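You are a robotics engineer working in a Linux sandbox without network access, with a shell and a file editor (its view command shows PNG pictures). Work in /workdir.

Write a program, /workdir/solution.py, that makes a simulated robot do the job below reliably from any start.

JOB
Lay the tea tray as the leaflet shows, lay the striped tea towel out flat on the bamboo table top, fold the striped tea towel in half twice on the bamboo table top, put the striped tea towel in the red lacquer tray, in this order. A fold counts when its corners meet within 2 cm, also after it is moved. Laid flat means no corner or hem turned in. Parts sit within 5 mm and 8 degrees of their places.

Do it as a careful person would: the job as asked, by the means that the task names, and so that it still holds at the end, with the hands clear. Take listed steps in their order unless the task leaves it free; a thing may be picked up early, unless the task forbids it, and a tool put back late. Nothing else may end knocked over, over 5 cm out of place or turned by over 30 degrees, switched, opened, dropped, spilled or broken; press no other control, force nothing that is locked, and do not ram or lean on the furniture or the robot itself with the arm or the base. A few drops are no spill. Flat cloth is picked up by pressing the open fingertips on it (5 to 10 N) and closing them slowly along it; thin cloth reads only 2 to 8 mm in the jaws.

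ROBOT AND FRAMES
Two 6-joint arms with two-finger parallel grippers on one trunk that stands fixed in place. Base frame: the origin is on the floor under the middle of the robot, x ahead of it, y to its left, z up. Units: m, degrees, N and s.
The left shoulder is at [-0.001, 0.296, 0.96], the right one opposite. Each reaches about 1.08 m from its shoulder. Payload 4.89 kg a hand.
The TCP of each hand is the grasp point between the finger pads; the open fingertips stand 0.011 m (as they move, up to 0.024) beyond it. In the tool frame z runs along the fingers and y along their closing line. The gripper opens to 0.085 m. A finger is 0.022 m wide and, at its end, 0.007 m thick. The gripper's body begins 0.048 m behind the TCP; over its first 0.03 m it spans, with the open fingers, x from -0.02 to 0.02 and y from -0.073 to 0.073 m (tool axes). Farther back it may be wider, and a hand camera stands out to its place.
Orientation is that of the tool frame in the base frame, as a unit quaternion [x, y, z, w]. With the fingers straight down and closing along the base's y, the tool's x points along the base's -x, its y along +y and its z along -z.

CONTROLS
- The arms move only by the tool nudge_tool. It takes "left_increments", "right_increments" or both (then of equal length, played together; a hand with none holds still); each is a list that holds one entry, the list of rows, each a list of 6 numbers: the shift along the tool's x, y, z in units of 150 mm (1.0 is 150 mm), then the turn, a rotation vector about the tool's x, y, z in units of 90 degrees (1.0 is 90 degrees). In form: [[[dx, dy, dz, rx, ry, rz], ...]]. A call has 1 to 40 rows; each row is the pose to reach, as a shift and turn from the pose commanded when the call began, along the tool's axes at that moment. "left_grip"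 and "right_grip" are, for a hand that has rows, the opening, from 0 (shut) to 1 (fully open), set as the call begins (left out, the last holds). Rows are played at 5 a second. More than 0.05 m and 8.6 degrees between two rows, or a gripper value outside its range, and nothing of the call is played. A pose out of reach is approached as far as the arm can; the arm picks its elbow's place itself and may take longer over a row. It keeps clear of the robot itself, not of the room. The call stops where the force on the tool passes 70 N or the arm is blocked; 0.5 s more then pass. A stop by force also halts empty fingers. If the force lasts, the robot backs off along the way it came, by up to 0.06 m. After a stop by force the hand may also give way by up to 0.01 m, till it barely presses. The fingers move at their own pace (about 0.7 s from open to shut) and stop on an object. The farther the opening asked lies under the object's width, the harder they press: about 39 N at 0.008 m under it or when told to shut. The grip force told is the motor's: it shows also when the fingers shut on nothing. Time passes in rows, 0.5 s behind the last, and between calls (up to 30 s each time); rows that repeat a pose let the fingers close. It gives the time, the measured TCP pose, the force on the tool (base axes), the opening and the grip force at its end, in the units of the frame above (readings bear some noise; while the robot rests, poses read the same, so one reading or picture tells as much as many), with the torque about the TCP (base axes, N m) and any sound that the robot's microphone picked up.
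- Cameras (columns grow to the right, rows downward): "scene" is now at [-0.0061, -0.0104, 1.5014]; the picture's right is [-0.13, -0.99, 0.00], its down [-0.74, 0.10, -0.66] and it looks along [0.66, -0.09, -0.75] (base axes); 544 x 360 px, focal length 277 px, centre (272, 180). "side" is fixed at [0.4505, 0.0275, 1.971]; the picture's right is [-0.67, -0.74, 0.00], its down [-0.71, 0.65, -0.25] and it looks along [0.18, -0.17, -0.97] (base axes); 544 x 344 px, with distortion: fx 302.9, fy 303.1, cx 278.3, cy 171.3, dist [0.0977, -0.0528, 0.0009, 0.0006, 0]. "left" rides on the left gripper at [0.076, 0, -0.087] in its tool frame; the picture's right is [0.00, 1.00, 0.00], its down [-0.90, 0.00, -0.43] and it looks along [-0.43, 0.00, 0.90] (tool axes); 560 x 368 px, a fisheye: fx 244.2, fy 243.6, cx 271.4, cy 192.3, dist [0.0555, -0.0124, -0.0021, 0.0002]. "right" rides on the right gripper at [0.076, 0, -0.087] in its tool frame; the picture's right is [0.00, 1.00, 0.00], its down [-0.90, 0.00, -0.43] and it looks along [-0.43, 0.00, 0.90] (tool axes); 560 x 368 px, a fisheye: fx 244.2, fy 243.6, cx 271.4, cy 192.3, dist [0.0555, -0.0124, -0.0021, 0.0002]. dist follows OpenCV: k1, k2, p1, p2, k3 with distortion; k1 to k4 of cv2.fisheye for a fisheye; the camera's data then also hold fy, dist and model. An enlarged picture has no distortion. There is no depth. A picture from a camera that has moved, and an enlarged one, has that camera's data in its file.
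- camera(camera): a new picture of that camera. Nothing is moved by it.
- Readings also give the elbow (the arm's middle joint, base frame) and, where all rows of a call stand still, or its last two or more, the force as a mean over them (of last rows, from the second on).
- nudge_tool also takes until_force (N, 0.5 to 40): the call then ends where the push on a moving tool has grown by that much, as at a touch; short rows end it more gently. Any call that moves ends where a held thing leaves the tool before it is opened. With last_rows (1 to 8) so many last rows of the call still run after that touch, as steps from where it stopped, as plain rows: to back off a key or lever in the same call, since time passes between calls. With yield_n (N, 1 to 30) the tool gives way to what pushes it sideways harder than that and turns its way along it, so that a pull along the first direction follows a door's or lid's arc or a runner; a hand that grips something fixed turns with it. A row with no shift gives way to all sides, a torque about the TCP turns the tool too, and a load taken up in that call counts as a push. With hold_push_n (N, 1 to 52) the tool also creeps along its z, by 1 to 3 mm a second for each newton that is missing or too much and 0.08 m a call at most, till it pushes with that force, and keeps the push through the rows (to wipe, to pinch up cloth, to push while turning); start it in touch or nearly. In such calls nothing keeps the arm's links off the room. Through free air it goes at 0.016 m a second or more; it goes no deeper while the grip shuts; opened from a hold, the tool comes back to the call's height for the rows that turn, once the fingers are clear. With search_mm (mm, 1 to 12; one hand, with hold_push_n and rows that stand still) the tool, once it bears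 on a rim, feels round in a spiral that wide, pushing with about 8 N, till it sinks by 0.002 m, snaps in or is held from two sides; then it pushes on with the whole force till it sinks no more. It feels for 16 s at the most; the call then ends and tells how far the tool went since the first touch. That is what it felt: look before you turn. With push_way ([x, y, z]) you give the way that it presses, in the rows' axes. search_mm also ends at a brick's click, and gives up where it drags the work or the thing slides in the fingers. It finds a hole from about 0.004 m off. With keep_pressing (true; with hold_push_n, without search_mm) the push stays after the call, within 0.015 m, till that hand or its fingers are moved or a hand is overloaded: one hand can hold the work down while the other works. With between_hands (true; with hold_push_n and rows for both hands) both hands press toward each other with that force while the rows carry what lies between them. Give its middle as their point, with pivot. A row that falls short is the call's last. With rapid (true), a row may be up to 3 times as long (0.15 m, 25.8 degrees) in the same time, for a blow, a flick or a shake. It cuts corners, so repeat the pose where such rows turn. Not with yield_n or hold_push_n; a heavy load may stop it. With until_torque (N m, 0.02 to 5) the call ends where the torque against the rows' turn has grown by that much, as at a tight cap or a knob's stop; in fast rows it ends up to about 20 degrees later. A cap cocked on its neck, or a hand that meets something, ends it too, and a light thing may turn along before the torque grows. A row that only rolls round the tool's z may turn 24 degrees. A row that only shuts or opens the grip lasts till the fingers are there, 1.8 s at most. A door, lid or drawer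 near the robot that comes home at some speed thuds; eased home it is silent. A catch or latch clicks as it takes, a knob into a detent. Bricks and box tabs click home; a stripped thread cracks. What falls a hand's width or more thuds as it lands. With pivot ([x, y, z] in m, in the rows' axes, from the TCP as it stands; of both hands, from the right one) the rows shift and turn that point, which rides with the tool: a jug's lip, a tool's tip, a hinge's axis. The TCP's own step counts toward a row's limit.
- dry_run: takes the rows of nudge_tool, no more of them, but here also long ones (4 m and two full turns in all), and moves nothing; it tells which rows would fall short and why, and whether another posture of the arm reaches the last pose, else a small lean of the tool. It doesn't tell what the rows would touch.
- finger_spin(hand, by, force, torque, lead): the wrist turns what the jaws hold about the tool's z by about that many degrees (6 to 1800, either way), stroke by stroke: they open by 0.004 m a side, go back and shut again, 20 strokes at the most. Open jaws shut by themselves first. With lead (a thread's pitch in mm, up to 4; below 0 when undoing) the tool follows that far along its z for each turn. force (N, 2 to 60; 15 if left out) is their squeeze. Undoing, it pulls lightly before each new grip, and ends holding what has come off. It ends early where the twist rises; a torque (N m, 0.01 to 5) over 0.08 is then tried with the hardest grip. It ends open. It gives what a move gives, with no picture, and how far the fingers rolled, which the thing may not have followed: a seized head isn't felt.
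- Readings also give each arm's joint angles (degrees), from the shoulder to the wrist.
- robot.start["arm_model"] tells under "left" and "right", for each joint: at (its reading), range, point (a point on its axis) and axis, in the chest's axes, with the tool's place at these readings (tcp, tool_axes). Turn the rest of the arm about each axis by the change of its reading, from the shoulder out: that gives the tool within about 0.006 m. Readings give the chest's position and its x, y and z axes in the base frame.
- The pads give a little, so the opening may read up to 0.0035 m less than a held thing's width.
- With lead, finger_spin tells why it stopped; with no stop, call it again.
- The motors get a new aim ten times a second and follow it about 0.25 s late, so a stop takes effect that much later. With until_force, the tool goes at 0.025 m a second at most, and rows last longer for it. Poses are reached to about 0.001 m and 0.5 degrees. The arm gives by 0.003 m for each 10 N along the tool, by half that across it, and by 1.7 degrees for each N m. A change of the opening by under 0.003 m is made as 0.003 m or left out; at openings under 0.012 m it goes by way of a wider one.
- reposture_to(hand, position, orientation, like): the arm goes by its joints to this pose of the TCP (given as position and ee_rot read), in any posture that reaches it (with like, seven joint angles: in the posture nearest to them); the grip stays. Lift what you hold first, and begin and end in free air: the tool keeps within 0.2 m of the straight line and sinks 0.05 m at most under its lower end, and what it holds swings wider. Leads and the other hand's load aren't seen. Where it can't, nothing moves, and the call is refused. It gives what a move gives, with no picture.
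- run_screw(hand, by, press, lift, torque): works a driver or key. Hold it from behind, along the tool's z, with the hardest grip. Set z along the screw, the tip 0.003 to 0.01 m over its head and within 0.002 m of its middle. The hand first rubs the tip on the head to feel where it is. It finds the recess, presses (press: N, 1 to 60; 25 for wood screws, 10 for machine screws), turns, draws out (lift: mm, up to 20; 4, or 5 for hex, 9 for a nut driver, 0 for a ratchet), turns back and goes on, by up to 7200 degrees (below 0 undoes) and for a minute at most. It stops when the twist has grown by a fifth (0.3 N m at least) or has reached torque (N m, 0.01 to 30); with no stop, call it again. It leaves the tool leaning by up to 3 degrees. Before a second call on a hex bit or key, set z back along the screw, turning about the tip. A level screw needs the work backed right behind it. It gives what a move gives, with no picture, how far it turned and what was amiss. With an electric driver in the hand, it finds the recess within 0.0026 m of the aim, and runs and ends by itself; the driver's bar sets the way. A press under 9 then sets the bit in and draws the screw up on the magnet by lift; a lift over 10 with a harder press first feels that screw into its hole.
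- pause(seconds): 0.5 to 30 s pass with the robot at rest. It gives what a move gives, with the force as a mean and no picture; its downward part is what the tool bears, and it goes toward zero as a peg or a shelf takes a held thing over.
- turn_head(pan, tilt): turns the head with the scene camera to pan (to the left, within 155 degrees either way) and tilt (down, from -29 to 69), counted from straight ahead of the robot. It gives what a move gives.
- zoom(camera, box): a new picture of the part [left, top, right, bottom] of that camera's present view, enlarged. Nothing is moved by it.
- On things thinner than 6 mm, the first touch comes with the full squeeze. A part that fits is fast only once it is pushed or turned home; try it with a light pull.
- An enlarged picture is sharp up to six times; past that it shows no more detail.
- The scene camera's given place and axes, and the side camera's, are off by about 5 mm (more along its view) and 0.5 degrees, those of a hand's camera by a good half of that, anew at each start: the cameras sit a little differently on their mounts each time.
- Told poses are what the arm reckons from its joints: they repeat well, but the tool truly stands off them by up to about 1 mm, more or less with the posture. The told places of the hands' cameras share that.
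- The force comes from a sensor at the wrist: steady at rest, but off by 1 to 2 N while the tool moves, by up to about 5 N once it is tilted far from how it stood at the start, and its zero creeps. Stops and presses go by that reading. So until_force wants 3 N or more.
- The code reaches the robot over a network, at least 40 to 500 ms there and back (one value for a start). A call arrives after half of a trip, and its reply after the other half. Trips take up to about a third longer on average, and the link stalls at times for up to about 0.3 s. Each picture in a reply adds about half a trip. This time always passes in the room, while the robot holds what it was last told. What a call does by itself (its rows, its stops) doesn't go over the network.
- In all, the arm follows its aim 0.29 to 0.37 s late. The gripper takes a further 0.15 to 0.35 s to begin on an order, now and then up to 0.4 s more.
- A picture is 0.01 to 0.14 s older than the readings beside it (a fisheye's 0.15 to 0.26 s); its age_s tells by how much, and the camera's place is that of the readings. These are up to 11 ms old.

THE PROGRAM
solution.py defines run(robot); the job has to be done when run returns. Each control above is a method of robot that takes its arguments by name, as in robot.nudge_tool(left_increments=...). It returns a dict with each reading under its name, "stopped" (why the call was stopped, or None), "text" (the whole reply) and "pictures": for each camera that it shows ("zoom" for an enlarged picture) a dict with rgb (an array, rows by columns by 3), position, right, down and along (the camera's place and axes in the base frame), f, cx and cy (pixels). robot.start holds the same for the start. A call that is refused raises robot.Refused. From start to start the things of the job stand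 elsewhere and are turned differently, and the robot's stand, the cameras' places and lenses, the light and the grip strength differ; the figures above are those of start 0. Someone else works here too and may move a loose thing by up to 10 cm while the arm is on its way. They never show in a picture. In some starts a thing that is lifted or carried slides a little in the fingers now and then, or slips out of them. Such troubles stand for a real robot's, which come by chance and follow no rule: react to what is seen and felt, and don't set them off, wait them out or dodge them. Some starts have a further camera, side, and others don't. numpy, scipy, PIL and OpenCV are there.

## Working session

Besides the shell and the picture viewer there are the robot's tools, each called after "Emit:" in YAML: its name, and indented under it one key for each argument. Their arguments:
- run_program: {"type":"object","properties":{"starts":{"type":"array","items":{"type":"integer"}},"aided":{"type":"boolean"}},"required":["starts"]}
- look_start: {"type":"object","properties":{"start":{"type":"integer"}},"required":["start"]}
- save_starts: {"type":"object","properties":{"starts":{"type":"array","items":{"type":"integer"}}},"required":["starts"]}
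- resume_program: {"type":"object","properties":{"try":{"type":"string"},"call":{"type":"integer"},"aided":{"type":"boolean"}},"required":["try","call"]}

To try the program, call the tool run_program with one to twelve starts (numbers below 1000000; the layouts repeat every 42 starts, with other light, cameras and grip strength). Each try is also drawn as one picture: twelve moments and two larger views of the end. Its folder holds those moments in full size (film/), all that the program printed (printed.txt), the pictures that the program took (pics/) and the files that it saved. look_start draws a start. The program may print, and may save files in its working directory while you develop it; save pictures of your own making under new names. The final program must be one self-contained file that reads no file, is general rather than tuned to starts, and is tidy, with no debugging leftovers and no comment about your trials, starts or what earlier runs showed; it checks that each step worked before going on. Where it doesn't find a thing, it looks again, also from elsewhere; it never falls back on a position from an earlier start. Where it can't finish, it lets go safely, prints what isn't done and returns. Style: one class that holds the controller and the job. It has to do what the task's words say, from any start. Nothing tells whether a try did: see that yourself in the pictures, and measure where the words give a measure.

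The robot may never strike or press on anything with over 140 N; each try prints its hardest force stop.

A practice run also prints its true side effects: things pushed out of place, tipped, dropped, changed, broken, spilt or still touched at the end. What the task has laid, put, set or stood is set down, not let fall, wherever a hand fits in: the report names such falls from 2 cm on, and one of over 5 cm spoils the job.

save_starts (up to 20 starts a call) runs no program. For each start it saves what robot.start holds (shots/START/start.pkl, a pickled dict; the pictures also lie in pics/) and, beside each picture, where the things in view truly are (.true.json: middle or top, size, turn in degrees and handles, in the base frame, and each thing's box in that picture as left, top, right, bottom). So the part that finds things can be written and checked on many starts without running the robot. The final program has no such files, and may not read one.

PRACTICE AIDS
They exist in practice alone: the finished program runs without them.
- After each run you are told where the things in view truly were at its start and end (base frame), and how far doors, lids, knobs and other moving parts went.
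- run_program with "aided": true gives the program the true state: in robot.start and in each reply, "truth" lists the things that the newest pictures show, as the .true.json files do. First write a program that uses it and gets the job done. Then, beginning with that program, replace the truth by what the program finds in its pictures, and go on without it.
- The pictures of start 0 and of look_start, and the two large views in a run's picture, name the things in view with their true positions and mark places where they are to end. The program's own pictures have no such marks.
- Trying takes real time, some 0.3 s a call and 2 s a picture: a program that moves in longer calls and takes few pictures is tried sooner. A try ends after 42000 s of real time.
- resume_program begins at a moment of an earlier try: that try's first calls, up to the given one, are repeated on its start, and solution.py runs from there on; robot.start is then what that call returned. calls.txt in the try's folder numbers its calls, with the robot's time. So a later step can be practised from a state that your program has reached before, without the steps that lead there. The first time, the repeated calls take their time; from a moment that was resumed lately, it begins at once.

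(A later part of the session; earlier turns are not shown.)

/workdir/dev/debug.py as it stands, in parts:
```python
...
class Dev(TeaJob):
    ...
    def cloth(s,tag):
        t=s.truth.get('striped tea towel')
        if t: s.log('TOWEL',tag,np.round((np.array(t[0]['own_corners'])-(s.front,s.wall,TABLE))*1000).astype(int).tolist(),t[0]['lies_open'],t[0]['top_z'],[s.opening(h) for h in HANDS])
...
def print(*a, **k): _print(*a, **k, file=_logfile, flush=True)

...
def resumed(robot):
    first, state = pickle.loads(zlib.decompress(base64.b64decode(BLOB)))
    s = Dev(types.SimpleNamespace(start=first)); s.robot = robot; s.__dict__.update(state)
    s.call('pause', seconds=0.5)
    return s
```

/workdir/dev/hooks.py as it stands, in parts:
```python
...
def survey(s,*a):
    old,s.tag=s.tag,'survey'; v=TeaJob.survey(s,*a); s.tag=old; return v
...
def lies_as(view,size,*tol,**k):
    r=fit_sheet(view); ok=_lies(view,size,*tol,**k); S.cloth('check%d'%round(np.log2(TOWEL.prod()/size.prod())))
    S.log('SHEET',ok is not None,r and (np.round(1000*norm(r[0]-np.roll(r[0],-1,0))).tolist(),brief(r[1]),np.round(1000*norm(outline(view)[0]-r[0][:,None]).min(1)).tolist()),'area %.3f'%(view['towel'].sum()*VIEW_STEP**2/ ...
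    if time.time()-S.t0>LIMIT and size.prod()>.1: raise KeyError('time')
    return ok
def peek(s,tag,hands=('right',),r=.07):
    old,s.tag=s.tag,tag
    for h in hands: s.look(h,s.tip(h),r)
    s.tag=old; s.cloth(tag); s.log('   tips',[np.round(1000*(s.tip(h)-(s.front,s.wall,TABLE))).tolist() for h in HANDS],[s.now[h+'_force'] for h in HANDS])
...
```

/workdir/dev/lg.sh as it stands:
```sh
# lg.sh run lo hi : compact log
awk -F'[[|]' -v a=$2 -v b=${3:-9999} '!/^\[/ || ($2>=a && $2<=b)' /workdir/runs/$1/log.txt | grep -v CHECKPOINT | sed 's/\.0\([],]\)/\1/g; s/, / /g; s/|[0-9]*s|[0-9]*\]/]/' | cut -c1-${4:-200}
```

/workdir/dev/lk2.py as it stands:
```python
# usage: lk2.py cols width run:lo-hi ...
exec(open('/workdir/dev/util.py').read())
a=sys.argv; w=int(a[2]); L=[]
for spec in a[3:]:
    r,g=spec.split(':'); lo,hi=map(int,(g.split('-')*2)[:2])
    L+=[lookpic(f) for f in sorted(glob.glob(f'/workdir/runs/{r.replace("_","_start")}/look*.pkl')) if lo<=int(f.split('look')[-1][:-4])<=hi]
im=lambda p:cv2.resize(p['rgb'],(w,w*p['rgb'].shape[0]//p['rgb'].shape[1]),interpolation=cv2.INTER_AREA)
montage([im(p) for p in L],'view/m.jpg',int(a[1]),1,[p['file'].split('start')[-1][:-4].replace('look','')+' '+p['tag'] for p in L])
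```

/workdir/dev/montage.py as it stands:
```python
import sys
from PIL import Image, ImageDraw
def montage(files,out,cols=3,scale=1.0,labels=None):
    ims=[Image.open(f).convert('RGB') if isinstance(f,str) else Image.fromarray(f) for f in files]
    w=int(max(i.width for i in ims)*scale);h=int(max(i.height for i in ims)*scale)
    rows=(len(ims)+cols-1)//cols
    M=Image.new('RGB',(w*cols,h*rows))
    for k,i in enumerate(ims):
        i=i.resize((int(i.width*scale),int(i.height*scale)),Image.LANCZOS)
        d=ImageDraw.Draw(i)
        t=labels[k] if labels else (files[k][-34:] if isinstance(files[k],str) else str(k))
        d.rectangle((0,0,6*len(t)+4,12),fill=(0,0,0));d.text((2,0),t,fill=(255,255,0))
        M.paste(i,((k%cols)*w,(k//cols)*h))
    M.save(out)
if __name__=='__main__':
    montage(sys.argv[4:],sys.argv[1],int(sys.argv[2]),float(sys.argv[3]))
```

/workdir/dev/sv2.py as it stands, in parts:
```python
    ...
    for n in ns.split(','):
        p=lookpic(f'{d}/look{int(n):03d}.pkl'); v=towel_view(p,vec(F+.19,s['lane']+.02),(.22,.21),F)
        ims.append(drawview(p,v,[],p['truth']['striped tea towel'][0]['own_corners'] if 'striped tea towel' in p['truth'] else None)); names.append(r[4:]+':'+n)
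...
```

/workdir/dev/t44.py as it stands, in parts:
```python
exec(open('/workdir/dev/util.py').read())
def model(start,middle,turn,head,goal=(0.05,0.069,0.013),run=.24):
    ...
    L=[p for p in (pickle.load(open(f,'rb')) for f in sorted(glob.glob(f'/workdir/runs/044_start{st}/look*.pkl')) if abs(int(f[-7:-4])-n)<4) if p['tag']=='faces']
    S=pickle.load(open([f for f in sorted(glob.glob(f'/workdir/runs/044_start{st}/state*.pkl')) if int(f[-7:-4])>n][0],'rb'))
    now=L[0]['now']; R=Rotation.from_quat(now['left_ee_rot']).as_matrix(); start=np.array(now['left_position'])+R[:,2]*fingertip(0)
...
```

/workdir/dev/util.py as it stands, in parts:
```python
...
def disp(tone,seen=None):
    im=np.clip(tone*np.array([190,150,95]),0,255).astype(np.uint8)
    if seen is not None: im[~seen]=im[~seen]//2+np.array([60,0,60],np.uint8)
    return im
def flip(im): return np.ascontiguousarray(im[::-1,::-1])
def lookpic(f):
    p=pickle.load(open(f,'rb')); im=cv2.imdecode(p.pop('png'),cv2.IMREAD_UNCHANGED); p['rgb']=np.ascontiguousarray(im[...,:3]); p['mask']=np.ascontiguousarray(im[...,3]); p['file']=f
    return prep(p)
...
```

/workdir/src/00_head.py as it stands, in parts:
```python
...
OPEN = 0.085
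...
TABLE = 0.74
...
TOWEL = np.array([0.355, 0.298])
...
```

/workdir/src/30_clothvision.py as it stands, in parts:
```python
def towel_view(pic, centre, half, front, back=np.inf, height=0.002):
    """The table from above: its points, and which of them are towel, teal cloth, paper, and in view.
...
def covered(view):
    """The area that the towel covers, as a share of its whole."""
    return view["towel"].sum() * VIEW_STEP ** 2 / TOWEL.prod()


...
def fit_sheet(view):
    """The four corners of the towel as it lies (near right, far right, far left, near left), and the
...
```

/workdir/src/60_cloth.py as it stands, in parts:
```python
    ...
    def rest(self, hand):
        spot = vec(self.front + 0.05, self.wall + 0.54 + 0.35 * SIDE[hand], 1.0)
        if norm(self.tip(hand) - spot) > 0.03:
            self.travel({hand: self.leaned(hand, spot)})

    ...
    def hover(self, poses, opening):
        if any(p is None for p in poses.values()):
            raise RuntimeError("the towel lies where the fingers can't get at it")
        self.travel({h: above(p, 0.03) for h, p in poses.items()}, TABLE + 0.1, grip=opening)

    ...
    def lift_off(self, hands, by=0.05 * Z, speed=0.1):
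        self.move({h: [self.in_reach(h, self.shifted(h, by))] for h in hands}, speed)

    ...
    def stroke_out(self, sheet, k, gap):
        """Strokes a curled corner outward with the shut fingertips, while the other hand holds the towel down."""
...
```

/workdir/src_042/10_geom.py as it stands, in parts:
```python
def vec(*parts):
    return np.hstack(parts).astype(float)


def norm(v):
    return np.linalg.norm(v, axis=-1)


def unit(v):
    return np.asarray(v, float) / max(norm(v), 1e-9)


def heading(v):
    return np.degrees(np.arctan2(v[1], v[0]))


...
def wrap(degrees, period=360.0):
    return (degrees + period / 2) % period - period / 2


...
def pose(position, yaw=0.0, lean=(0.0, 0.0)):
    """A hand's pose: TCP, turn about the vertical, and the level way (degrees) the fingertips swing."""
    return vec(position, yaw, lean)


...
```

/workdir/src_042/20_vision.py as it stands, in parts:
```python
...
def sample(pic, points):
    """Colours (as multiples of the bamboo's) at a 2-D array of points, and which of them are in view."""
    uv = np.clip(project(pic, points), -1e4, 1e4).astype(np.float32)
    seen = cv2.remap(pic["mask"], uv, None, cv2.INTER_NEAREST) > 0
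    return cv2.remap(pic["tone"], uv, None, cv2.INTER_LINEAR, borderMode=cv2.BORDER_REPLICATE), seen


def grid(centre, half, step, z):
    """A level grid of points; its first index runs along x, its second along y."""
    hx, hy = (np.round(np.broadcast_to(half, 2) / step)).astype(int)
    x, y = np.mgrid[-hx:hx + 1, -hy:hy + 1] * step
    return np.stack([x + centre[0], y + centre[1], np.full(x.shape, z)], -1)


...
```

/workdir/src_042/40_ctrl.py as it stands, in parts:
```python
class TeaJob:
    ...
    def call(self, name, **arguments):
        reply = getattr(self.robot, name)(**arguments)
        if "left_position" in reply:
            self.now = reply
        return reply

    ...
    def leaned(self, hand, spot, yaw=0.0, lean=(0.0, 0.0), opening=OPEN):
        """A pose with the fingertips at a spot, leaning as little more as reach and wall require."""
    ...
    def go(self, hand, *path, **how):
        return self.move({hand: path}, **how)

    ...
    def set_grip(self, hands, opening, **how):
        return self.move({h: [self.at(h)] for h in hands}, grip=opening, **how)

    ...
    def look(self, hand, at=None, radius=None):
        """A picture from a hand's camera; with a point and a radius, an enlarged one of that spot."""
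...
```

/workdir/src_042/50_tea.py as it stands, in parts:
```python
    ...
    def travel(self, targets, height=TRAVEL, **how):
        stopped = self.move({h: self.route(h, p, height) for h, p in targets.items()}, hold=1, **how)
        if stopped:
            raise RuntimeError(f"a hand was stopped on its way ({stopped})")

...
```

View /workdir/view/m.jpg

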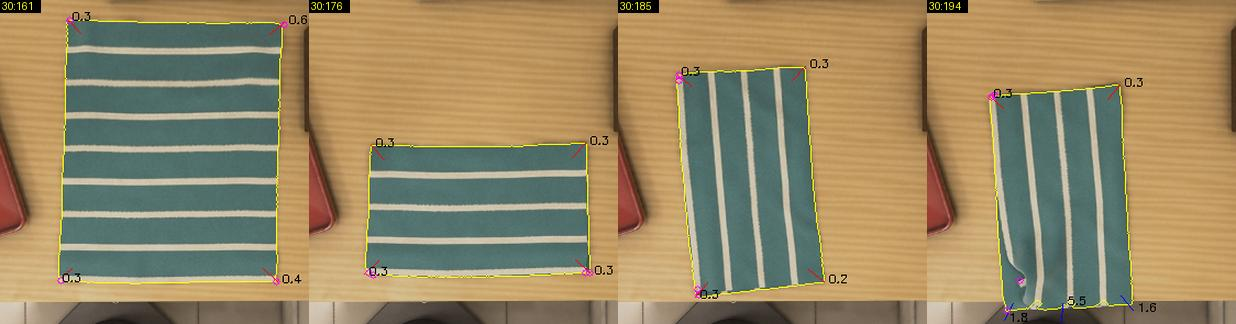

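```bash
cd /workdir && cat > dev/t45.py <<'EOF'
exec(open('/workdir/dev/util.py').read())
# crop RUN_START:n,n  x y r (relative to front, wall)
a=sys.argv; ims=[];lab=[]
for spec in a[2:]:
    r,ns,xy=spec.split(':'); x,y,rad=map(float,xy.split(','))
    d=f'/workdir/runs/{r.replace("_","_start")}'
    S=pickle.load(open(sorted(glob.glob(d+'/state*.pkl'))[0],'rb'))
    for n in ns.split(','):
        p=lookpic(d+f'/look{int(n):03d}.pkl'); pts=grid(vec(S['front']+x/1000,S['wall']+y/1000),rad/1000,rad/200000,TABLE+.002)
        t,s=sample(p,pts); ims.append(flip(disp(t))); lab.append(r+':'+n)
montage(ims,'/workdir/view/m.jpg',int(a[1]),1,lab)
EOF
python3 dev/t45.py 3 044_30:185,194,203:30,540,70
cat > dev/t46.py <<'EOF'
exec(open('/workdir/dev/util.py').read())
# slides of turn_to_edge
for d in sorted(glob.glob(f'/workdir/runs/{sys.argv[1]}_*')):
    last=None
    for f in sorted(glob.glob(d+'/state*.pkl')):
        n=int(f[-7:-4]); S=pickle.load(open(f,'rb'))
        try: p=lookpic(d+f'/look{n:03d}.pkl')
        except FileNotFoundError: continue
        if p['tag']!='survey': continue
        v=towel_view(p,vec(S['front']+.2,S['lane']+.03),.31,S['front'],S['back']); r=fit_sheet(v)
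        if r is None or r[1]>.013 or covered(v)>.6: last=None; continue
        s=r[0]; size=norm(s[[1,3]]-s[0])
        kind='H' if size[0]>.25 else 'Q' if size[1]<.165 else None
        if not kind: last=None; continue
        if last!=kind: L=norm(s[[1,2]]-s[[0,3]])[:,None]; print('\n',d[-7:],n,kind,end=' ')
        s[[0,3]]=s[[1,2]]+L*unit(s[0]+s[3]-s[1]-s[2]); last=kind
        print('| near %4.0f %4.0f y %3.0f turn %5.1f'%(*(1000*(s[[0,3],0]-S['front'])),1000*(s[[0,3],1].mean()-S['lane']),90-heading(s[3]-s[0])),end=' ')
EOF
python3 dev/t46.py 044
```

```text
 _start1 230 H | near   11   26 y  58 turn   5.0 
 _start1 262 Q | near   94   73 y -11 turn  -7.9 | near  -23  -22 y   0 turn   0.5 
 _start1 423 H | near   15   24 y  56 turn   3.1 
 _start1 455 Q | near   91   72 y -12 turn  -7.4 | near  -24  -23 y  -1 turn   0.4 
 start14 268 H | near   12   29 y  56 turn   5.7 
 start14 300 Q | near   89   75 y -11 turn  -5.6 | near  -22  -20 y  -1 turn   0.8 
 start17 185 H | near   14   33 y  54 turn   6.3 
 start17 217 Q | near   91   71 y -15 turn  -8.0 | near  -22  -20 y  -0 turn   0.4 | near  -26  -25 y   3 turn   0.4 
 start17 422 H | near   16   30 y  53 turn   4.5 
 start17 454 Q | near   89   72 y -15 turn  -6.6 | near  -24    7 y   6 turn  11.9 | near  -22  -21 y  -1 turn   0.3 
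 start20 169 H | near   17   29 y  52 turn   4.1 
 start20 201 Q | near   92   66 y -17 turn -10.1 | near  -22  -20 y  -1 turn   0.7 
 start21 253 H | near   14   33 y  57 turn   6.2 
 start21 285 Q | near   92   73 y -11 turn  -7.5 | near  -22  -20 y  -1 turn   0.8 | near  -30  -26 y   3 turn   1.6 
 start21 343 H | near  -81  -20 y -43 turn  41.4 
 start21 378 H | near   10   16 y -11 turn   2.0 
 start22 175 H | near   30    8 y  37 turn  -7.1 
 start22 216 Q | near   91   72 y -11 turn  -7.2 | near  -22  -19 y  -1 turn   0.8 | near  -24  -23 y   2 turn   0.7 | near  -67   39 y -51 turn  27.5 
 start22 391 H | near   15   28 y  54 turn   4.1 
 start22 423 Q | near   81   67 y   1 turn  -6.1 | near  -17  -20 y  -3 turn  -1.5 
 start22 470 H | near  -30   93 y -19 turn  52.0 
 start24 173 H | near   16   27 y  53 turn   3.6 
 start24 205 Q | near   90   70 y -14 turn  -7.8 | near  -24  -24 y  -1 turn   0.0 
 start24 379 H | near   11   28 y  52 turn   5.5 
 start24 411 Q | near   88   70 y -15 turn  -6.8 | near  -23  -21 y  -0 turn   0.6 
 start25 112 H | near  -65   16 y -32 turn  48.3 
 start25 203 H | near   17   17 y  49 turn  -0.0 
 start25 235 Q | near   92   74 y -12 turn  -6.9 | near  -24  -22 y   0 turn   0.7 | near  -26  -25 y   2 turn   0.6 
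 start29 176 H | near   15   30 y  50 turn   4.8 
 start29 208 Q | near   88   67 y -15 turn  -8.2 | near  -25  -20 y  -0 turn   1.6 | near  -35  -29 y   6 turn   2.2 
 start29 393 H | near   17   29 y  49 turn   3.9 | near   -0    6 y  45 turn   2.1 | near   -5    0 y  45 turn   1.9 
 start29 443 Q | near   86   68 y -14 turn  -7.0 | near  -24  -21 y  -1 turn   1.2 | near  -29  -23 y   2 turn   2.2 
 start30 185 H | near   25    5 y  39 turn  -6.5 | near   -1  -27 y  38 turn  -8.3 | near   -0  -27 y  34 turn  -8.6 | near    0  -28 y  32 turn  -9.2 | near    1  -28 y  32 turn  -9.2 
 _start5 130 H | near  -28  -43 y -40 turn  -8.2 
 _start5 201 H | near   32   18 y  33 turn  -4.9 
 _start5 233 Q | near   86   68 y -13 turn  -7.3 | near  -22  -18 y   1 turn   1.4 
 _start5 395 H | near  -72  -18 y -24 turn  38.2 
 _start5 503 H | near   31   16 y  30 turn  -4.6 
 _start5 535 Q | near   86   68 y -12 turn  -6.9 | near  -19  -20 y  -4 turn  -0.3 
```

View /workdir/view/m.jpg

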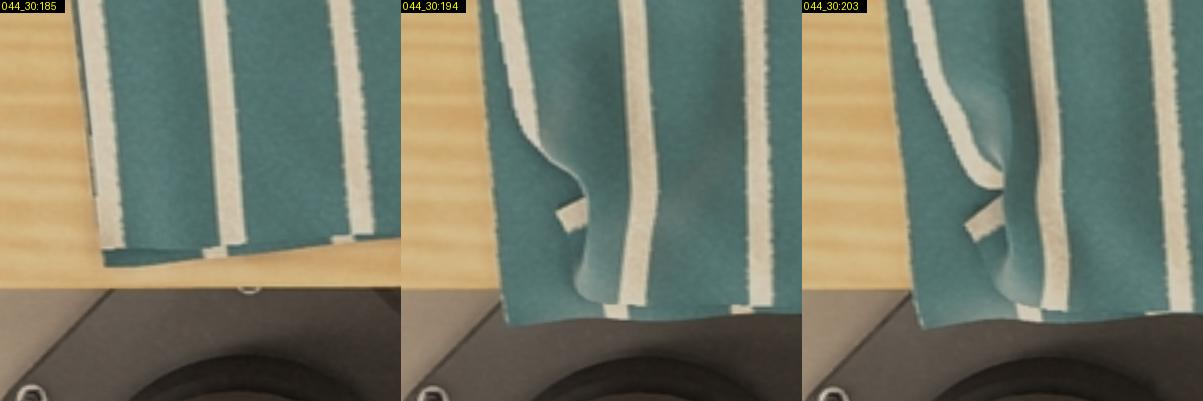

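```bash
cd /workdir && grep -H "TOWEL faces" runs/044_*/log.txt | sed -E 's/runs.044_start//; s/.log.txt:\[/ /; s/\|[0-9]+s\|[0-9]+\]//; s/,//g; s/TOWEL faces//' | cut -c1-150
```

```text
1 246  [[282 591 1] [275 589 11] [-13 596 24] [-9 594 19]] 0.5 0.764 [0.0029 0.0024]
1 280  [[-12 536 15] [-16 533 17] [-17 539 24] [-18 534 23]] 0.26 0.764 [0.0041 0.0852]
1 439  [[-19 581 6] [-10 592 16] [284 583 3] [276 585 1]] 0.5 0.768 [0.0017 0.0029]
1 473  [[-5 544 22] [-9 545 25] [-12 543 25] [-15 535 19]] 0.25 0.765 [0.0041 0.0847]
14 284  [[-15 572 24] [0 563 8] [281 572 1] [277 572 5]] 0.5 0.764 [0.0032 0.0024]
14 318  [[-17 524 31] [-10 515 20] [-13 523 25] [-14 522 26]] 0.25 0.771 [0.004 0.0848]
17 201  [[-14 580 20] [-15 580 24] [275 581 12] [276 587 1]] 0.49 0.764 [0.0032 0.0028]
17 234  [[-19 530 27] [-19 532 26] [-18 531 22] [-17 530 19]] 0.25 0.767 [0.0288 0.0852]
17 438  [[-12 581 25] [-9 579 21] [281 575 7] [275 575 7]] 0.5 0.765 [0.0032 0.0028]
17 481  [[-18 528 30] [-21 525 31] [-16 524 22] [-17 524 24]] 0.25 0.771 [0.0044 0.0852]
20 185  [[282 574 1] [276 573 3] [-18 575 20] [-12 574 16]] 0.51 0.761 [0.0024 0.0024]
20 219  [[-13 517 20] [-16 514 21] [-11 524 27] [-14 517 25]] 0.25 0.767 [0.0041 0.0853]
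21 269  [[-16 571 19] [-17 567 17] [273 571 8] [273 574 3]] 0.5 0.761 [0.0025 0.0025]
21 302  [[-27 518 24] [-15 524 22] [-20 520 22] [-19 519 18]] 0.26 0.764 [0.0276 0.0853]
22 200  [[280 578 1] [272 576 9] [-18 577 25] [-10 576 21]] 0.5 0.765 [0.0029 0.0023]
22 233  [[-18 522 13] [-20 516 14] [-19 529 20] [-22 528 23]] 0.27 0.763 [0.0276 0.0852]
22 407  [[280 575 1] [275 572 7] [-15 580 27] [-9 577 21]] 0.5 0.767 [0.0023 0.0023]
22 441  [[-12 526 29] [-15 522 30] [-23 522 38] [-22 518 35]] 0.23 0.778 [0.0056 0.0852]
24 189  [[280 576 1] [279 576 5] [-12 584 24] [-10 583 21]] 0.5 0.764 [0.0029 0.0029]
24 223  [[-17 525 19] [-19 526 23] [-17 533 28] [-18 531 29]] 0.24 0.769 [0.0043 0.0848]
24 395  [[-13 587 24] [-14 587 23] [279 590 1] [279 590 3]] 0.5 0.764 [0.0029 0.0032]
24 429  [[-17 533 28] [-16 535 30] [-11 532 19] [-13 534 24]] 0.25 0.77 [0.0043 0.0851]
25 219  [[282 567 2] [275 569 1] [-15 569 18] [-8 572 21]] 0.51 0.764 [0.0033 0.0027]
25 252  [[-19 522 16] [-23 514 12] [-21 522 19] [-23 520 18]] 0.26 0.759 [0.03 0.0852]
29 192  [[285 593 1] [268 582 24] [-10 595 23] [-7 595 21]] 0.51 0.764 [0.0027 0.0032]
29 225  [[-16 547 19] [-19 545 20] [-24 545 27] [-24 539 25]] 0.26 0.767 [0.0305 0.0853]
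29 427  [[283 587 2] [279 592 1] [-13 595 22] [-4 599 25]] 0.51 0.765 [0.0027 0.0032]
29 460  [[-15 549 19] [-16 542 14] [-16 545 26] [-22 540 20]] 0.26 0.766 [0.0305 0.0853]
5 217  [[279 574 1] [271 569 13] [-17 571 27] [-12 571 24]] 0.5 0.767 [0.0024 0.0032]
5 251  [[-10 524 23] [-12 521 25] [-15 523 30] [-16 522 31]] 0.25 0.771 [0.004 0.0852]
5 519  [[-15 570 27] [-14 568 22] [276 576 2] [273 574 4]] 0.5 0.767 [0.0024 0.0028]
5 552  [[-22 519 24] [-14 518 32] [-14 521 19] [-18 521 22]] 0.25 0.772 [0.03 0.0848]
```

```bash
cd /workdir; cat dev/f4.py; python3 dev/f4.py 044
```

```text
exec(open('/workdir/dev/util.py').read())
import re,ast
for pat in sys.argv[1:]:
 for d in sorted(glob.glob(f'/workdir/runs/{pat}_start*')):
    L=[x for x in open(d+'/log.txt').read().split('\n') if 'CHECKPOINT' not in x]+['']*5
    for i,l in enumerate(L):
        m=re.match(r'\[(\d+)\|.*SHEET True .*area',l)
        if not m or 'check0' not in L[i-1]: continue
        n=int(m[1]); s=pickle.load(open(f'{d}/state{n:03d}.pkl','rb')); F=s['front']
        p=lookpic(f'{d}/look{n:03d}.pkl'); v=towel_view(p,vec(F+.2,s['lane']+.03),.31,F,s['back']); sheet,_=fit_sheet(v); g=corner_gaps(v,sheet)
        c=np.array(p['truth']['striped tea towel'][0]['own_corners']); own=[int(norm(c[:,:2]-q).argmin()) for q in sheet]; c=c[own]
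        row=''
        for k in range(4):
            e=(c[k,:2]-sheet[k])*np.sign(sheet.mean(0)-sheet[k])*1000; z=(c[k,2]-TABLE)*1000
            if z>5 or norm(e)>10: row+=' %s(o%d) in %d,%d z%d gap%d |'%(('NR','FR','FL','NL')[k],own[k],*e,z,1000*g[k])
        out=[]
        for x in L[i+1:]:
            if 'stroke_out' in x: out.append('stroke')
            if 'check0' in x: break
            if 'TOWEL check' in x:
                C=np.array(ast.literal_eval(re.search(r'\[\[.*\]\]',x)[0])); D=np.sort(norm(C[:,None]-C)[np.triu_indices(4,1)])
                out.append(int(D[1] if 'check1' in x else D[-1]))
        print(d.split('/')[-1].replace('start',''),n,row,'=>',*out)
044_1 149  NR(o3) in 1,0 z6 gap0 | FL(o1) in 12,16 z1 gap11 | => stroke
044_1 159  NR(o3) in 1,0 z6 gap1 | FL(o1) in 12,16 z1 gap11 | =>
044_1 196  NL(o1) in 14,14 z9 gap11 | => stroke
044_1 206  NL(o1) in 3,5 z9 gap2 | => 12 12 12 14 13 16 14 11 11
044_1 399  => 16 17 17 23 21 24 16 17 17
044_14 244  FR(o1) in 0,4 z10 gap3 | => 9 9 17 28 27 30 23 26 27
044_14 459  FR(o1) in 2,2 z10 gap2 | FL(o2) in -4,-1 z5 gap2 | =>
044_17 161  NL(o2) in 7,0 z12 gap3 | => 12 12 12 10 10 16
044_17 398  FR(o1) in 2,0 z10 gap1 | => 6 6 6 11 10 9 12 13
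044_20 145  => 7 6 6 10 11 13 14
044_21 219  FL(o3) in -4,0 z6 gap1 | NL(o2) in 3,2 z5 gap4 | => stroke
044_21 229  FL(o3) in -4,0 z6 gap1 | NL(o2) in 2,2 z5 gap4 | => 6 7 8 11 12 12
044_22 151  NR(o2) in 1,1 z5 gap2 | NL(o1) in 1,0 z5 gap1 | => 10 11 11 11 14 13 13
044_22 367  NR(o2) in 0,2 z6 gap1 | FL(o0) in -1,1 z9 gap1 | => 9 8 9 18 23 19 22
044_24 149  => 4 4 4 8 7 14 7
044_24 355  => 4 4 3 8 9 12 9
044_25 179  FR(o2) in -3,0 z5 gap1 | => 8 8 12 10 9 9
044_25 414  FR(o1) in 8,11 z8 gap8 | FL(o2) in 0,-1 z6 gap1 | =>
044_26 311  FR(o3) in 13,14 z1 gap12 | FL(o0) in 0,-1 z6 gap1 | NL(o1) in 24,16 z11 gap17 | => stroke stroke
044_26 328  FR(o3) in 12,13 z1 gap12 | FL(o0) in -1,0 z6 gap1 | NL(o1) in 4,7 z9 gap5 | =>
044_26 365  NR(o3) in 15,13 z8 gap10 | FL(o1) in 10,0 z1 gap10 | => stroke stroke
044_26 419  NR(o3) in 6,4 z11 gap1 | FL(o1) in 21,12 z1 gap12 | => stroke
044_29 152  FL(o0) in -2,0 z7 gap0 | NL(o1) in 14,6 z21 gap6 | => 30 30 30 17 17 21
044_29 359  NR(o3) in 1,5 z6 gap1 | FR(o2) in 18,11 z22 gap8 | FL(o1) in 1,0 z10 gap0 | => stroke
044_29 369  NR(o3) in 2,5 z6 gap0 | FR(o2) in 8,4 z18 gap0 | FL(o1) in 0,0 z10 gap0 | => 14 14 14 15 18 19 18 25
044_30 161  NR(o3) in 0,-1 z7 gap2 | => 7 7 44 44 44
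044_5 167  FL(o0) in -2,-2 z8 gap0 | NL(o1) in 15,7 z9 gap11 | => stroke
044_5 177  FL(o0) in -2,-2 z8 gap1 | NL(o1) in 5,0 z9 gap4 | => 14 16 15 13 12 16 12
044_5 432  NR(o0) in 3,6 z8 gap2 | FR(o1) in 13,7 z7 gap10 | => stroke
044_5 479  NR(o0) in 4,4 z7 gap2 | FR(o1) in 4,6 z6 gap4 | => 13 14 13 15 16 15
```

```bash
cd /workdir && sh dev/lg.sh 044_start14 244 327 150 | grep -E "TOWEL|tips" ; sh dev/lg.sh 044_start1 399 482 150 | grep -E "TOWEL|tips"; python3 dev/t45.py 4 044_14:277:0,560,50 044_14:291:265,555,50 044_14:300:90,500,50 044_14:327:345,850,50 044_1:432:0,570,50 044_1:446:265,570,50 044_1:455:90,510,50 044_1:482:365,865,50
```

```text
[244] TOWEL check0 [[27 304 4] [379 313 10] [378 603 2] [23 596 1]] 1.0 0.75 [0 0.0848]
[250] TOWEL carry [[-63 303 36] [-49 310 38] [-50 602 35] [-51 594 33]] 0.07 0.952 [0.0024 0.002]
[252] TOWEL carry [[40 302 9] [37 305 1] [38 600 1] [38 596 5]] 0.5 0.763 [0.0024 0.002]
[254] TOWEL laid [[40 302 9] [37 305 1] [38 600 1] [38 596 5]] 0.5 0.763 [0.0024 0.002]
[254]    tips [[200 578 10] [200 323 10]] [[-0.8 -0.4 -1.1] [-0.3 0.1 1.2]]
[259] TOWEL check1 [[40 302 9] [37 305 1] [38 600 1] [38 596 5]] 0.51 0.749 [0.0224 0.0853]
[268] TOWEL check1 [[35 592 10] [37 594 1] [329 560 1] [325 560 5]] 0.51 0.75 [0.0853 0.0853]
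[277] TOWEL check1 [[-15 577 5] [-7 577 -10] [284 573 1] [279 572 5]] 0.51 0.748 [0.0853 0.0853]
[284] TOWEL faces [[-15 572 24] [0 563 8] [281 572 1] [277 572 5]] 0.5 0.764 [0.0032 0.0024]
[284]    tips [[-12 559 7] [-12 425 5]] [[1.7 -13.4 2.8] [-1 12.1 1.1]]
[286] TOWEL carry [[266 570 28] [260 558 12] [284 573 1] [280 573 6]] 0.26 0.773 [0.0027 0.0024]
[291] TOWEL check2 [[280 595 12] [270 576 19] [285 592 1] [281 592 5]] 0.26 0.76 [0.0196 0.0848]
[300] TOWEL check2 [[74 512 10] [93 502 18] [77 516 1] [78 512 5]] 0.26 0.759 [0.0853 0.0848]
[309] TOWEL check2 [[-22 523 2] [-8 510 16] [-15 526 -9] [-18 522 -1]] 0.26 0.756 [0.0853 0.0848]
[318] TOWEL faces [[-17 524 31] [-10 515 20] [-13 523 25] [-14 522 26]] 0.25 0.771 [0.004 0.0848]
[318]    tips [[-6 507 7] [50 190 259]] [[1.6 -1.1 5.5] [-0.7 0 0.6]]
[321] TOWEL carry [[346 825 43] [336 820 31] [346 821 37] [345 822 38]] 0.25 0.783 [0.004 0.0848]
[322] TOWEL laid [[346 825 43] [336 820 31] [346 821 37] [345 822 38]] 0.25 0.783 [0.004 0.0848]
[322]    tips [[330 816 17] [50 190 259]] [[-0.2 -1.2 -0.5] [-0.4 -0.2 0.5]]
[327] TOWEL check2 [[360 835 8] [343 826 20] [360 830 5] [356 831 7]] 0.26 0.76 [0.022 0.0848]
    sheet = lies_as(view TOWEL 0.012 0.035)
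[399] TOWEL check0 [[381 328 1] [27 327 1] [29 619 2] [383 618 4]] 0.99 0.748 [0 0.0847]
[405] TOWEL carry [[-52 318 49] [-64 325 38] [-63 619 34] [-53 607 35]] 0.09 0.954 [0.0029 0.0024]
[407] TOWEL carry [[52 315 3] [39 325 3] [39 620 3] [38 611 1]] 0.5 0.765 [0.0029 0.0024]
[409] TOWEL laid [[52 315 3] [39 325 3] [39 620 3] [38 611 1]] 0.5 0.765 [0.0029 0.0024]
[409]    tips [[200 599 10] [200 348 11]] [[2.6 -0.8 -2] [-0.4 -0.1 1.4]]
[414] TOWEL check1 [[52 315 3] [39 325 3] [39 620 3] [38 611 1]] 0.5 0.768 [0.0216 0.0852]
[423] TOWEL check1 [[24 600 2] [36 612 3] [327 582 3] [318 585 1]] 0.5 0.769 [0.0852 0.0852]
[432] TOWEL check1 [[-18 584 -5] [-9 596 3] [286 582 3] [277 585 1]] 0.5 0.769 [0.0852 0.0852]
[439] TOWEL faces [[-19 581 6] [-10 592 16] [284 583 3] [276 585 1]] 0.5 0.768 [0.0017 0.0029]
[439]    tips [[-12 582 5] [-13 445 5]] [[-1.2 -12.9 -2.6] [-0.2 12.8 3.4]]
[441] TOWEL carry [[279 565 14] [268 578 23] [280 585 2] [271 586 1]] 0.26 0.776 [0.0017 0.0029]
[446] TOWEL check2 [[279 576 8] [278 587 14] [281 596 1] [272 597 1]] 0.27 0.759 [0.0204 0.0847]
[455] TOWEL check2 [[90 535 10] [81 536 12] [73 537 1] [72 528 1]] 0.27 0.758 [0.0852 0.0847]
[464] TOWEL check2 [[-5 544 10] [-13 546 11] [-20 549 -1] [-18 539 -10]] 0.28 0.758 [0.0852 0.0847]
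[473] TOWEL faces [[-5 544 22] [-9 545 25] [-12 543 25] [-15 535 19]] 0.25 0.765 [0.0041 0.0847]
[473]    tips [[-5 529 8] [52 191 259]] [[-2.5 -2.3 3.4] [0.4 0.4 0.3]]
[476] TOWEL carry [[378 862 32] [380 864 36] [379 868 36] [372 871 30]] 0.26 0.776 [0.0041 0.0847]
[477] TOWEL laid [[378 862 32] [380 864 36] [379 868 36] [372 871 30]] 0.26 0.776 [0.0041 0.0847]
[477]    tips [[364 864 17] [52 191 259]] [[1.5 -1.5 -1.6] [0.5 0.6 0.4]]
[482] TOWEL check2 [[386 867 13] [393 872 14] [393 879 6] [383 881 5]] 0.27 0.767 [0.0221 0.0847]
    sheet = lies_as(view TOWEL 0.012 0.035)
```

View /workdir/view/m.jpg

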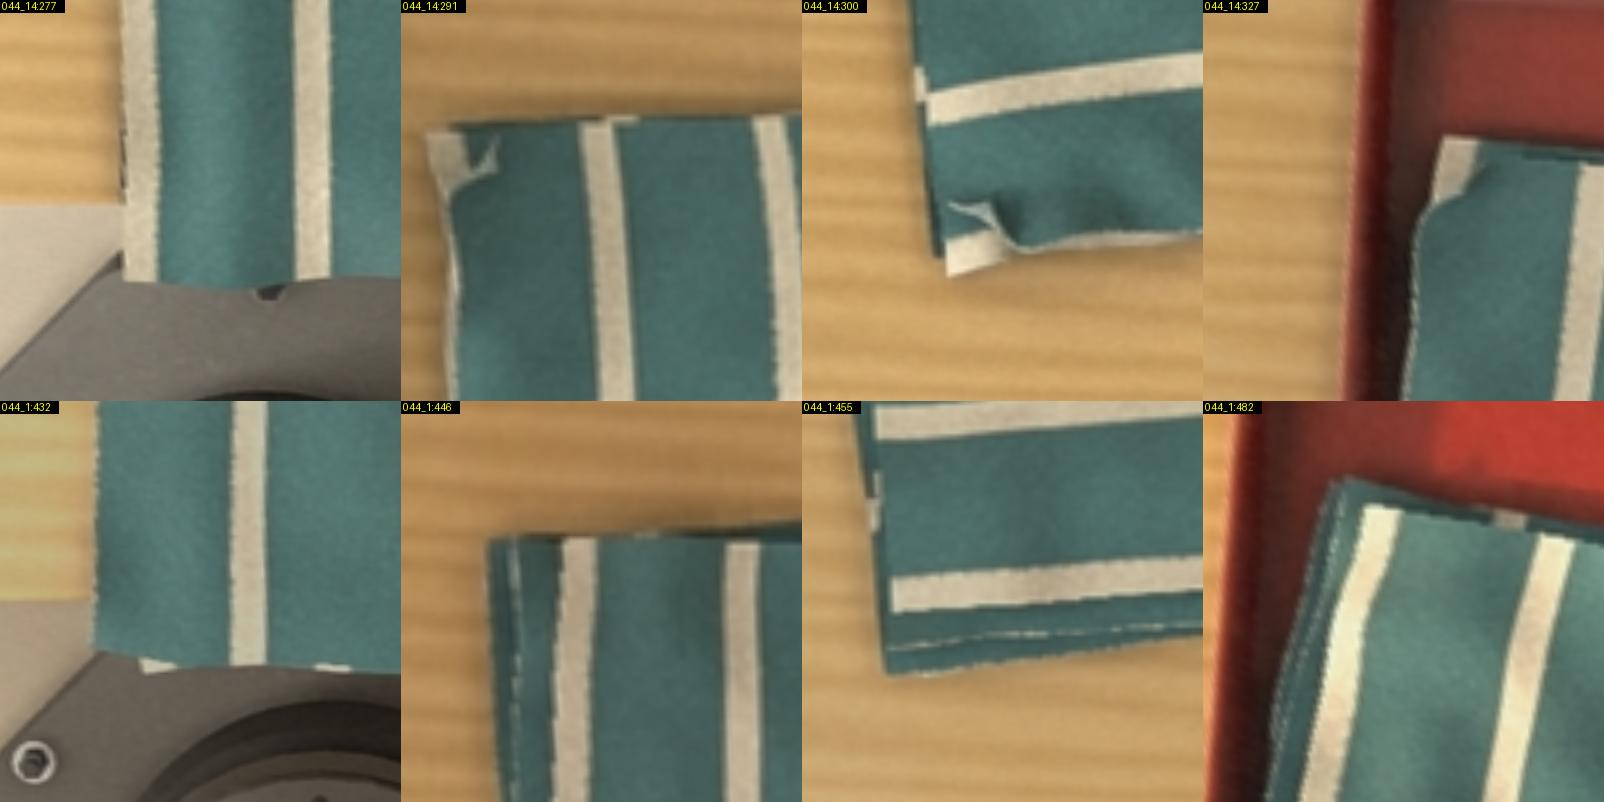

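```bash
cd /workdir; python3 dev/f4.py 033 035 | grep -v stroke | grep -v '=>$'; cat dev/e20.py dev/blob.py dev/mk.sh dev/ed.py; grep -n "" runs/044_start14/calls.txt | sed -n 275,280p
```

```text
033_12 153  NR(o3) in 4,0 z5 gap1 | => 9
033_12 254  NR(o0) in 5,2 z5 gap4 | => 24
033_2 195  FL(o0) in 1,0 z6 gap0 | NL(o1) in 5,6 z16 gap3 | => 22 22 22 22 15 18 12
033_21 131  FL(o3) in -3,0 z6 gap2 | NL(o2) in 4,3 z10 gap2 | => 26
033_21 244  FL(o0) in 0,-2 z7 gap3 | => 6 6 5
033_24 359  NR(o3) in 4,3 z9 gap2 | FR(o2) in -1,4 z6 gap0 | FL(o1) in 5,1 z17 gap0 | => 11 11 16 19 20 16
033_29 174  FL(o0) in 0,-1 z6 gap0 | NL(o1) in 6,1 z10 gap2 | => 15 16 15 14 14 36
035_0 207  FL(o0) in 0,2 z12 gap1 | NL(o1) in 3,1 z9 gap2 | => 15 15 15 16 15 20
035_10 164  FL(o0) in -3,-3 z7 gap2 | NL(o1) in 8,6 z17 gap3 | => 21 20 20 21 18 36
035_13 179  FL(o0) in 0,-3 z6 gap1 | => 9 8 9 13 13 26
035_13 408  NR(o2) in 1,4 z6 gap2 | FR(o3) in 4,6 z9 gap0 | => 10 10 11 11 22 22 24
035_19 200  FL(o0) in -4,3 z6 gap1 | NL(o1) in 9,2 z9 gap4 | => 14 14 14 15 17 13
035_19 401  FR(o1) in 1,-1 z8 gap2 | FL(o2) in -6,3 z9 gap0 | => 7 5 10 15 15 13
035_21 158  FR(o0) in -11,2 z2 gap3 | FL(o3) in -4,12 z20 gap10 | => 39
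035_21 388  FL(o2) in 3,0 z8 gap1 | => 8 8 9
035_26 145  FL(o1) in 3,1 z18 gap1 | => 24
035_26 290  NR(o0) in 7,6 z6 gap4 | => 7 7 6 14 12 32
035_3 160  NL(o1) in 5,4 z10 gap3 | => 17 17 17 17 17 32
035_3 402  FR(o3) in 0,6 z16 gap0 | FL(o0) in -3,0 z7 gap0 | NL(o1) in 8,4 z9 gap5 | => 13 13 12 14 14
035_5 197  FL(o0) in -2,-2 z6 gap1 | NL(o1) in 2,-1 z5 gap2 | => 8 8 8 15 14 35
035_5 366  NR(o0) in 1,5 z6 gap2 | NL(o3) in 10,2 z15 gap6 | => 18 17 17 17 17
035_8 149  FR(o2) in 1,3 z9 gap1 | => 7 8 7 8 16 15 61
def run(robot):
    global S
    s=S=resumed(robot)
    try: s.put_in_tray(s.folded(QUARTERED[::-1])); meet(s,'end')
    except Exception: print(traceback.format_exc())
# usage: blob.py start (statefile | python dict)
import sys,pickle,base64,zlib,numpy as np
st=pickle.load(open(f'/workdir/shots/{sys.argv[1]}/start.pkl','rb'))
for p in st['pictures'].values(): p['rgb']=p['rgb']*0
state=pickle.load(open(sys.argv[2],'rb')) if sys.argv[2].endswith('.pkl') else eval(sys.argv[2])
open('/workdir/solution.py','a').write('\nBLOB=%r\n'%base64.b64encode(zlib.compress(pickle.dumps((st,state)))).decode())
cd /workdir; cat src/[0-8]*.py dev/debug.py dev/hooks.py $1 > solution.py; python3 -c "import ast;ast.parse(open('solution.py').read())"
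def sub(f,a,b,new):
    f='/workdir/src/'+f; s=open(f).read(); i=s.index(a); j=s.index(b,i) if b else len(s); open(f,'w').write(s[:i]+new+s[j:])
def rep(f,a,b):
    f='/workdir/src/'+f; s=open(f).read(); assert s.count(a)==1,(a,s.count(a)); open(f,'w').write(s.replace(a,b))
275:275 662.9 s nudge_tool
276:276 665.9 s nudge_tool
277:277 666.0 s zoom
278:278 672.8 s nudge_tool
279:279 674.3 s nudge_tool
280:280 676.1 s nudge_tool
```

```bash
cd /workdir && cat > dev/e21.py <<'EOF'
def corner_look(s,sheet,k):
    out=unit(unit(sheet[k]-sheet[k-1])+unit(sheet[k]-sheet[k-3]))
    s.rest('left')
    s.travel({'right':s.leaned('right',vec(sheet[k]+0.08*out+(0.076,0),TABLE+.16))},TABLE+.11,grip=OPEN)
    s.tag='corner'; pic=s.look('right',vec(sheet[k],TABLE),.06); s.cloth('corner')
def run(robot):
    global S
    s=S=resumed(robot)
    try:
        sheet=lies_as(s.survey(),TOWEL,.012,.035)
        for k in range(4):
            try: corner_look(s,sheet,k)
            except RuntimeError as e: print(e)
        k=3
        s.stroke_out(sheet,k,.015); corner_look(s,sheet,k)
        out=unit(unit(sheet[k]-sheet[k-1])+unit(sheet[k]-sheet[k-3]))
        for force,secs in ((6,25),(25,4)):
            c=s.leaned('left',vec(sheet[k],TABLE+.0042),wrap(heading(out),180),opening=0)
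            a,b=(c-pose(vec(i*out,0)) for i in (.04,.006))
            s.rest('right'); s.hover({'left':a},0); s.go('left',a,speed=.04,hold=2); s.go('left',b,speed=.02,hold=1)
            s.set_grip(['left'],None,hold=10,hold_push_n=force,keep_pressing=True); s.call('pause',seconds=secs); peek(s,'pressed',['left'],.05)
            s.lift_off(['left']); corner_look(s,sheet,k)
    except Exception: print(traceback.format_exc())
EOF
sh dev/mk.sh dev/e21.py; python3 dev/blob.py 29 runs/044_start29/state152.pkl; sed -n 151,153p runs/044_start29/calls.txt; grep -n "def travel" -A28 src/50_tea.py
```

```text
151 375.9 s nudge_tool
152 376.2 s zoom
153 382.1 s nudge_tool
25:    def travel(self, targets, height=TRAVEL, **how):
26-        stopped = self.move({h: self.route(h, p, height) for h, p in targets.items()}, hold=1, **how)
27-        if stopped:
28-            raise RuntimeError(f"a hand was stopped on its way ({stopped})")
29-
30-    def find_workplace(self):
31-        """Finds the table's edges, the leaflet and the tea tray, and how the right camera sits."""
32-        self.travel({"left": LEFT_REST, "right": pose((0.6, -0.3, 1.1))})
33-        for x, y in ((0.6, -0.3), (0.5, -0.3), (0.7, -0.3), (0.55, -0.2)):
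34-            self.travel({"right": self.leaned("right", vec(x, y, 1.1))})
35-            self.front, self.wall = find_table(self.look("right"))
36-            if self.front is not None and self.wall is not None:
37-                break
38-        else:
39-            raise RuntimeError("the table's edges were not found")
40-        for attempt in range(4):
41-            pic = self.overview(attempt)
42-            tray = find_tea_tray(pic)
43-            views = [] if tray is None else [self.view_tray(tray, yaw) for yaw in (-75, 0, 75)]
44-            fitted = views and fit_mount(views, tray)
45-            if fitted:
46-                self.mount["right"], self.tray = fitted
47-                pic = remounted(pic, self.mount["right"])
48-                self.front, self.wall = (old if new is None else new
49-                                         for old, new in zip((self.front, self.wall), find_table(pic)))
50-                self.back = find_leaflet(pic, self.tray[0] + TRAY_HALF[1])
51-                return
52-        raise RuntimeError("the tea tray was not found")
53-
```

Emit:
resume_program:
  try: "044_start29"
  call: 152
  aided: true

```text
start 29: the program ran to its end; ended at 501 s after 43 calls; force stops 0; side effects: none; picture: runs/045_start29/film.png
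truly, at the start (base frame, m): clay teapot middle [0.514, -0.483, 0.767], turned -85.0 degrees; teapot lid middle [0.456, -0.319, 0.754], turned -40.0 degrees; small tea cup middle [0.436, -0.59, 0.756], turned 88.0 degrees; small tea cup middle [0.421, -0.424, 0.756], turned 3.0 degrees; small tea cup middle [0.604, -0.316, 0.756], turned -97.0 degrees; striped tea towel middle [0.707, -0.174, 0.762], its own corners [[0.693, -0.051, 0.741], [0.672, -0.178, 0.741], [0.729, -0.284, 0.741], [0.824, -0.133, 0.761]], 26% lying open; bamboo table top top [0.734, -0.17, 0.74], turned -90.0 degrees; towel tray top [0.671, 0.155, 0.744], turned -96.0 degrees; tea tray middle [0.684, -0.485, 0.751], turned -90.0 degrees; red lacquer tray middle [0.671, 0.155, 0.749], turned -96.0 degrees
truly, at the end (base frame, m): clay teapot middle [0.684, -0.546, 0.785], turned -90.0 degrees; teapot lid middle [0.683, -0.546, 0.82], turned -40.0 degrees; small tea cup middle [0.652, -0.408, 0.774], turned 102.0 degrees; small tea cup middle [0.649, -0.47, 0.774], turned 3.0 degrees; small tea cup middle [0.709, -0.439, 0.774], turned -97.0 degrees; striped tea towel middle [0.563, -0.129, 0.741], its own corners [[0.736, 0.019, 0.748], [0.39, 0.01, 0.759], [0.39, -0.276, 0.741], [0.743, -0.276, 0.741]], 100% lying open; bamboo table top top [0.734, -0.17, 0.74], turned -90.0 degrees; towel tray top [0.671, 0.155, 0.744], turned -96.0 degrees; red lacquer tray middle [0.671, 0.155, 0.749], turned -96.0 degrees
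```

```bash
cd /workdir; sh dev/lg.sh 045_start29 0 999 150 | grep -v CHECK; python3 dev/lk2.py 5 300 045_29:156-200
```

```text
[155] TOWEL check0 [[375 646 7] [31 624 21] [27 342 1] [381 355 1]] 0.99 0.761 [0 0.0848]
[155] SHEET True ([358 295 356 296] 0.0118 [5 0 1 7]) area 1.004
[157] TOWEL corner [[375 646 7] [31 624 21] [27 342 1] [381 355 1]] 0.99 0.761 [0 0.0848]
[159] TOWEL corner [[374 646 8] [31 624 21] [27 342 1] [381 353 1]] 0.99 0.761 [0 0.0853]
[161] TOWEL corner [[374 646 8] [31 624 21] [27 342 1] [381 353 1]] 0.99 0.761 [0 0.0848]
[163] TOWEL corner [[374 646 8] [31 624 21] [27 342 1] [381 353 1]] 0.99 0.761 [0 0.0848]
[170] stroke_out [[[0.4097000062465668 -0.3084999918937683] [0.767300009727478 -0.290800005197525] [0.7577000260353088 0.003599999938160181] [0.401899
[173] TOWEL corner [[351 662 8] [5 653 19] [5 367 1] [358 367 1]] 1.0 0.759 [0 0.0848]
[180] TOWEL pressed [[351 662 8] [7 651 20] [5 367 1] [358 367 1]] 1.0 0.76 [0 0.0848]
[180]    tips [[21 627 1] [49 190 259]] [[-1.5 1.7 6.4] [0.4 0.1 0.1]]
[184] TOWEL corner [[351 662 8] [5 653 19] [5 367 1] [358 367 1]] 1.0 0.759 [0 0.0848]
[191] TOWEL pressed [[351 662 8] [8 651 20] [5 367 1] [358 367 1]] 1.0 0.76 [0 0.0848]
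[191]    tips [[22 626 0] [51 190 259]] [[-1.9 4.6 24.7] [0.2 1.1 0.5]]
[192] SHORT left [0.4066 -0.0172 0.815 -43.0707 0.2132 -0.0841] [0.4053 -0.0169 0.8058 -43.0707 0.1066 -0.0421] [] [ 38.  26. 114. 139.  90.  -5.]
[195] TOWEL corner [[351 662 8] [5 653 19] [5 367 1] [358 367 1]] 1.0 0.759 [0 0.0848]
```

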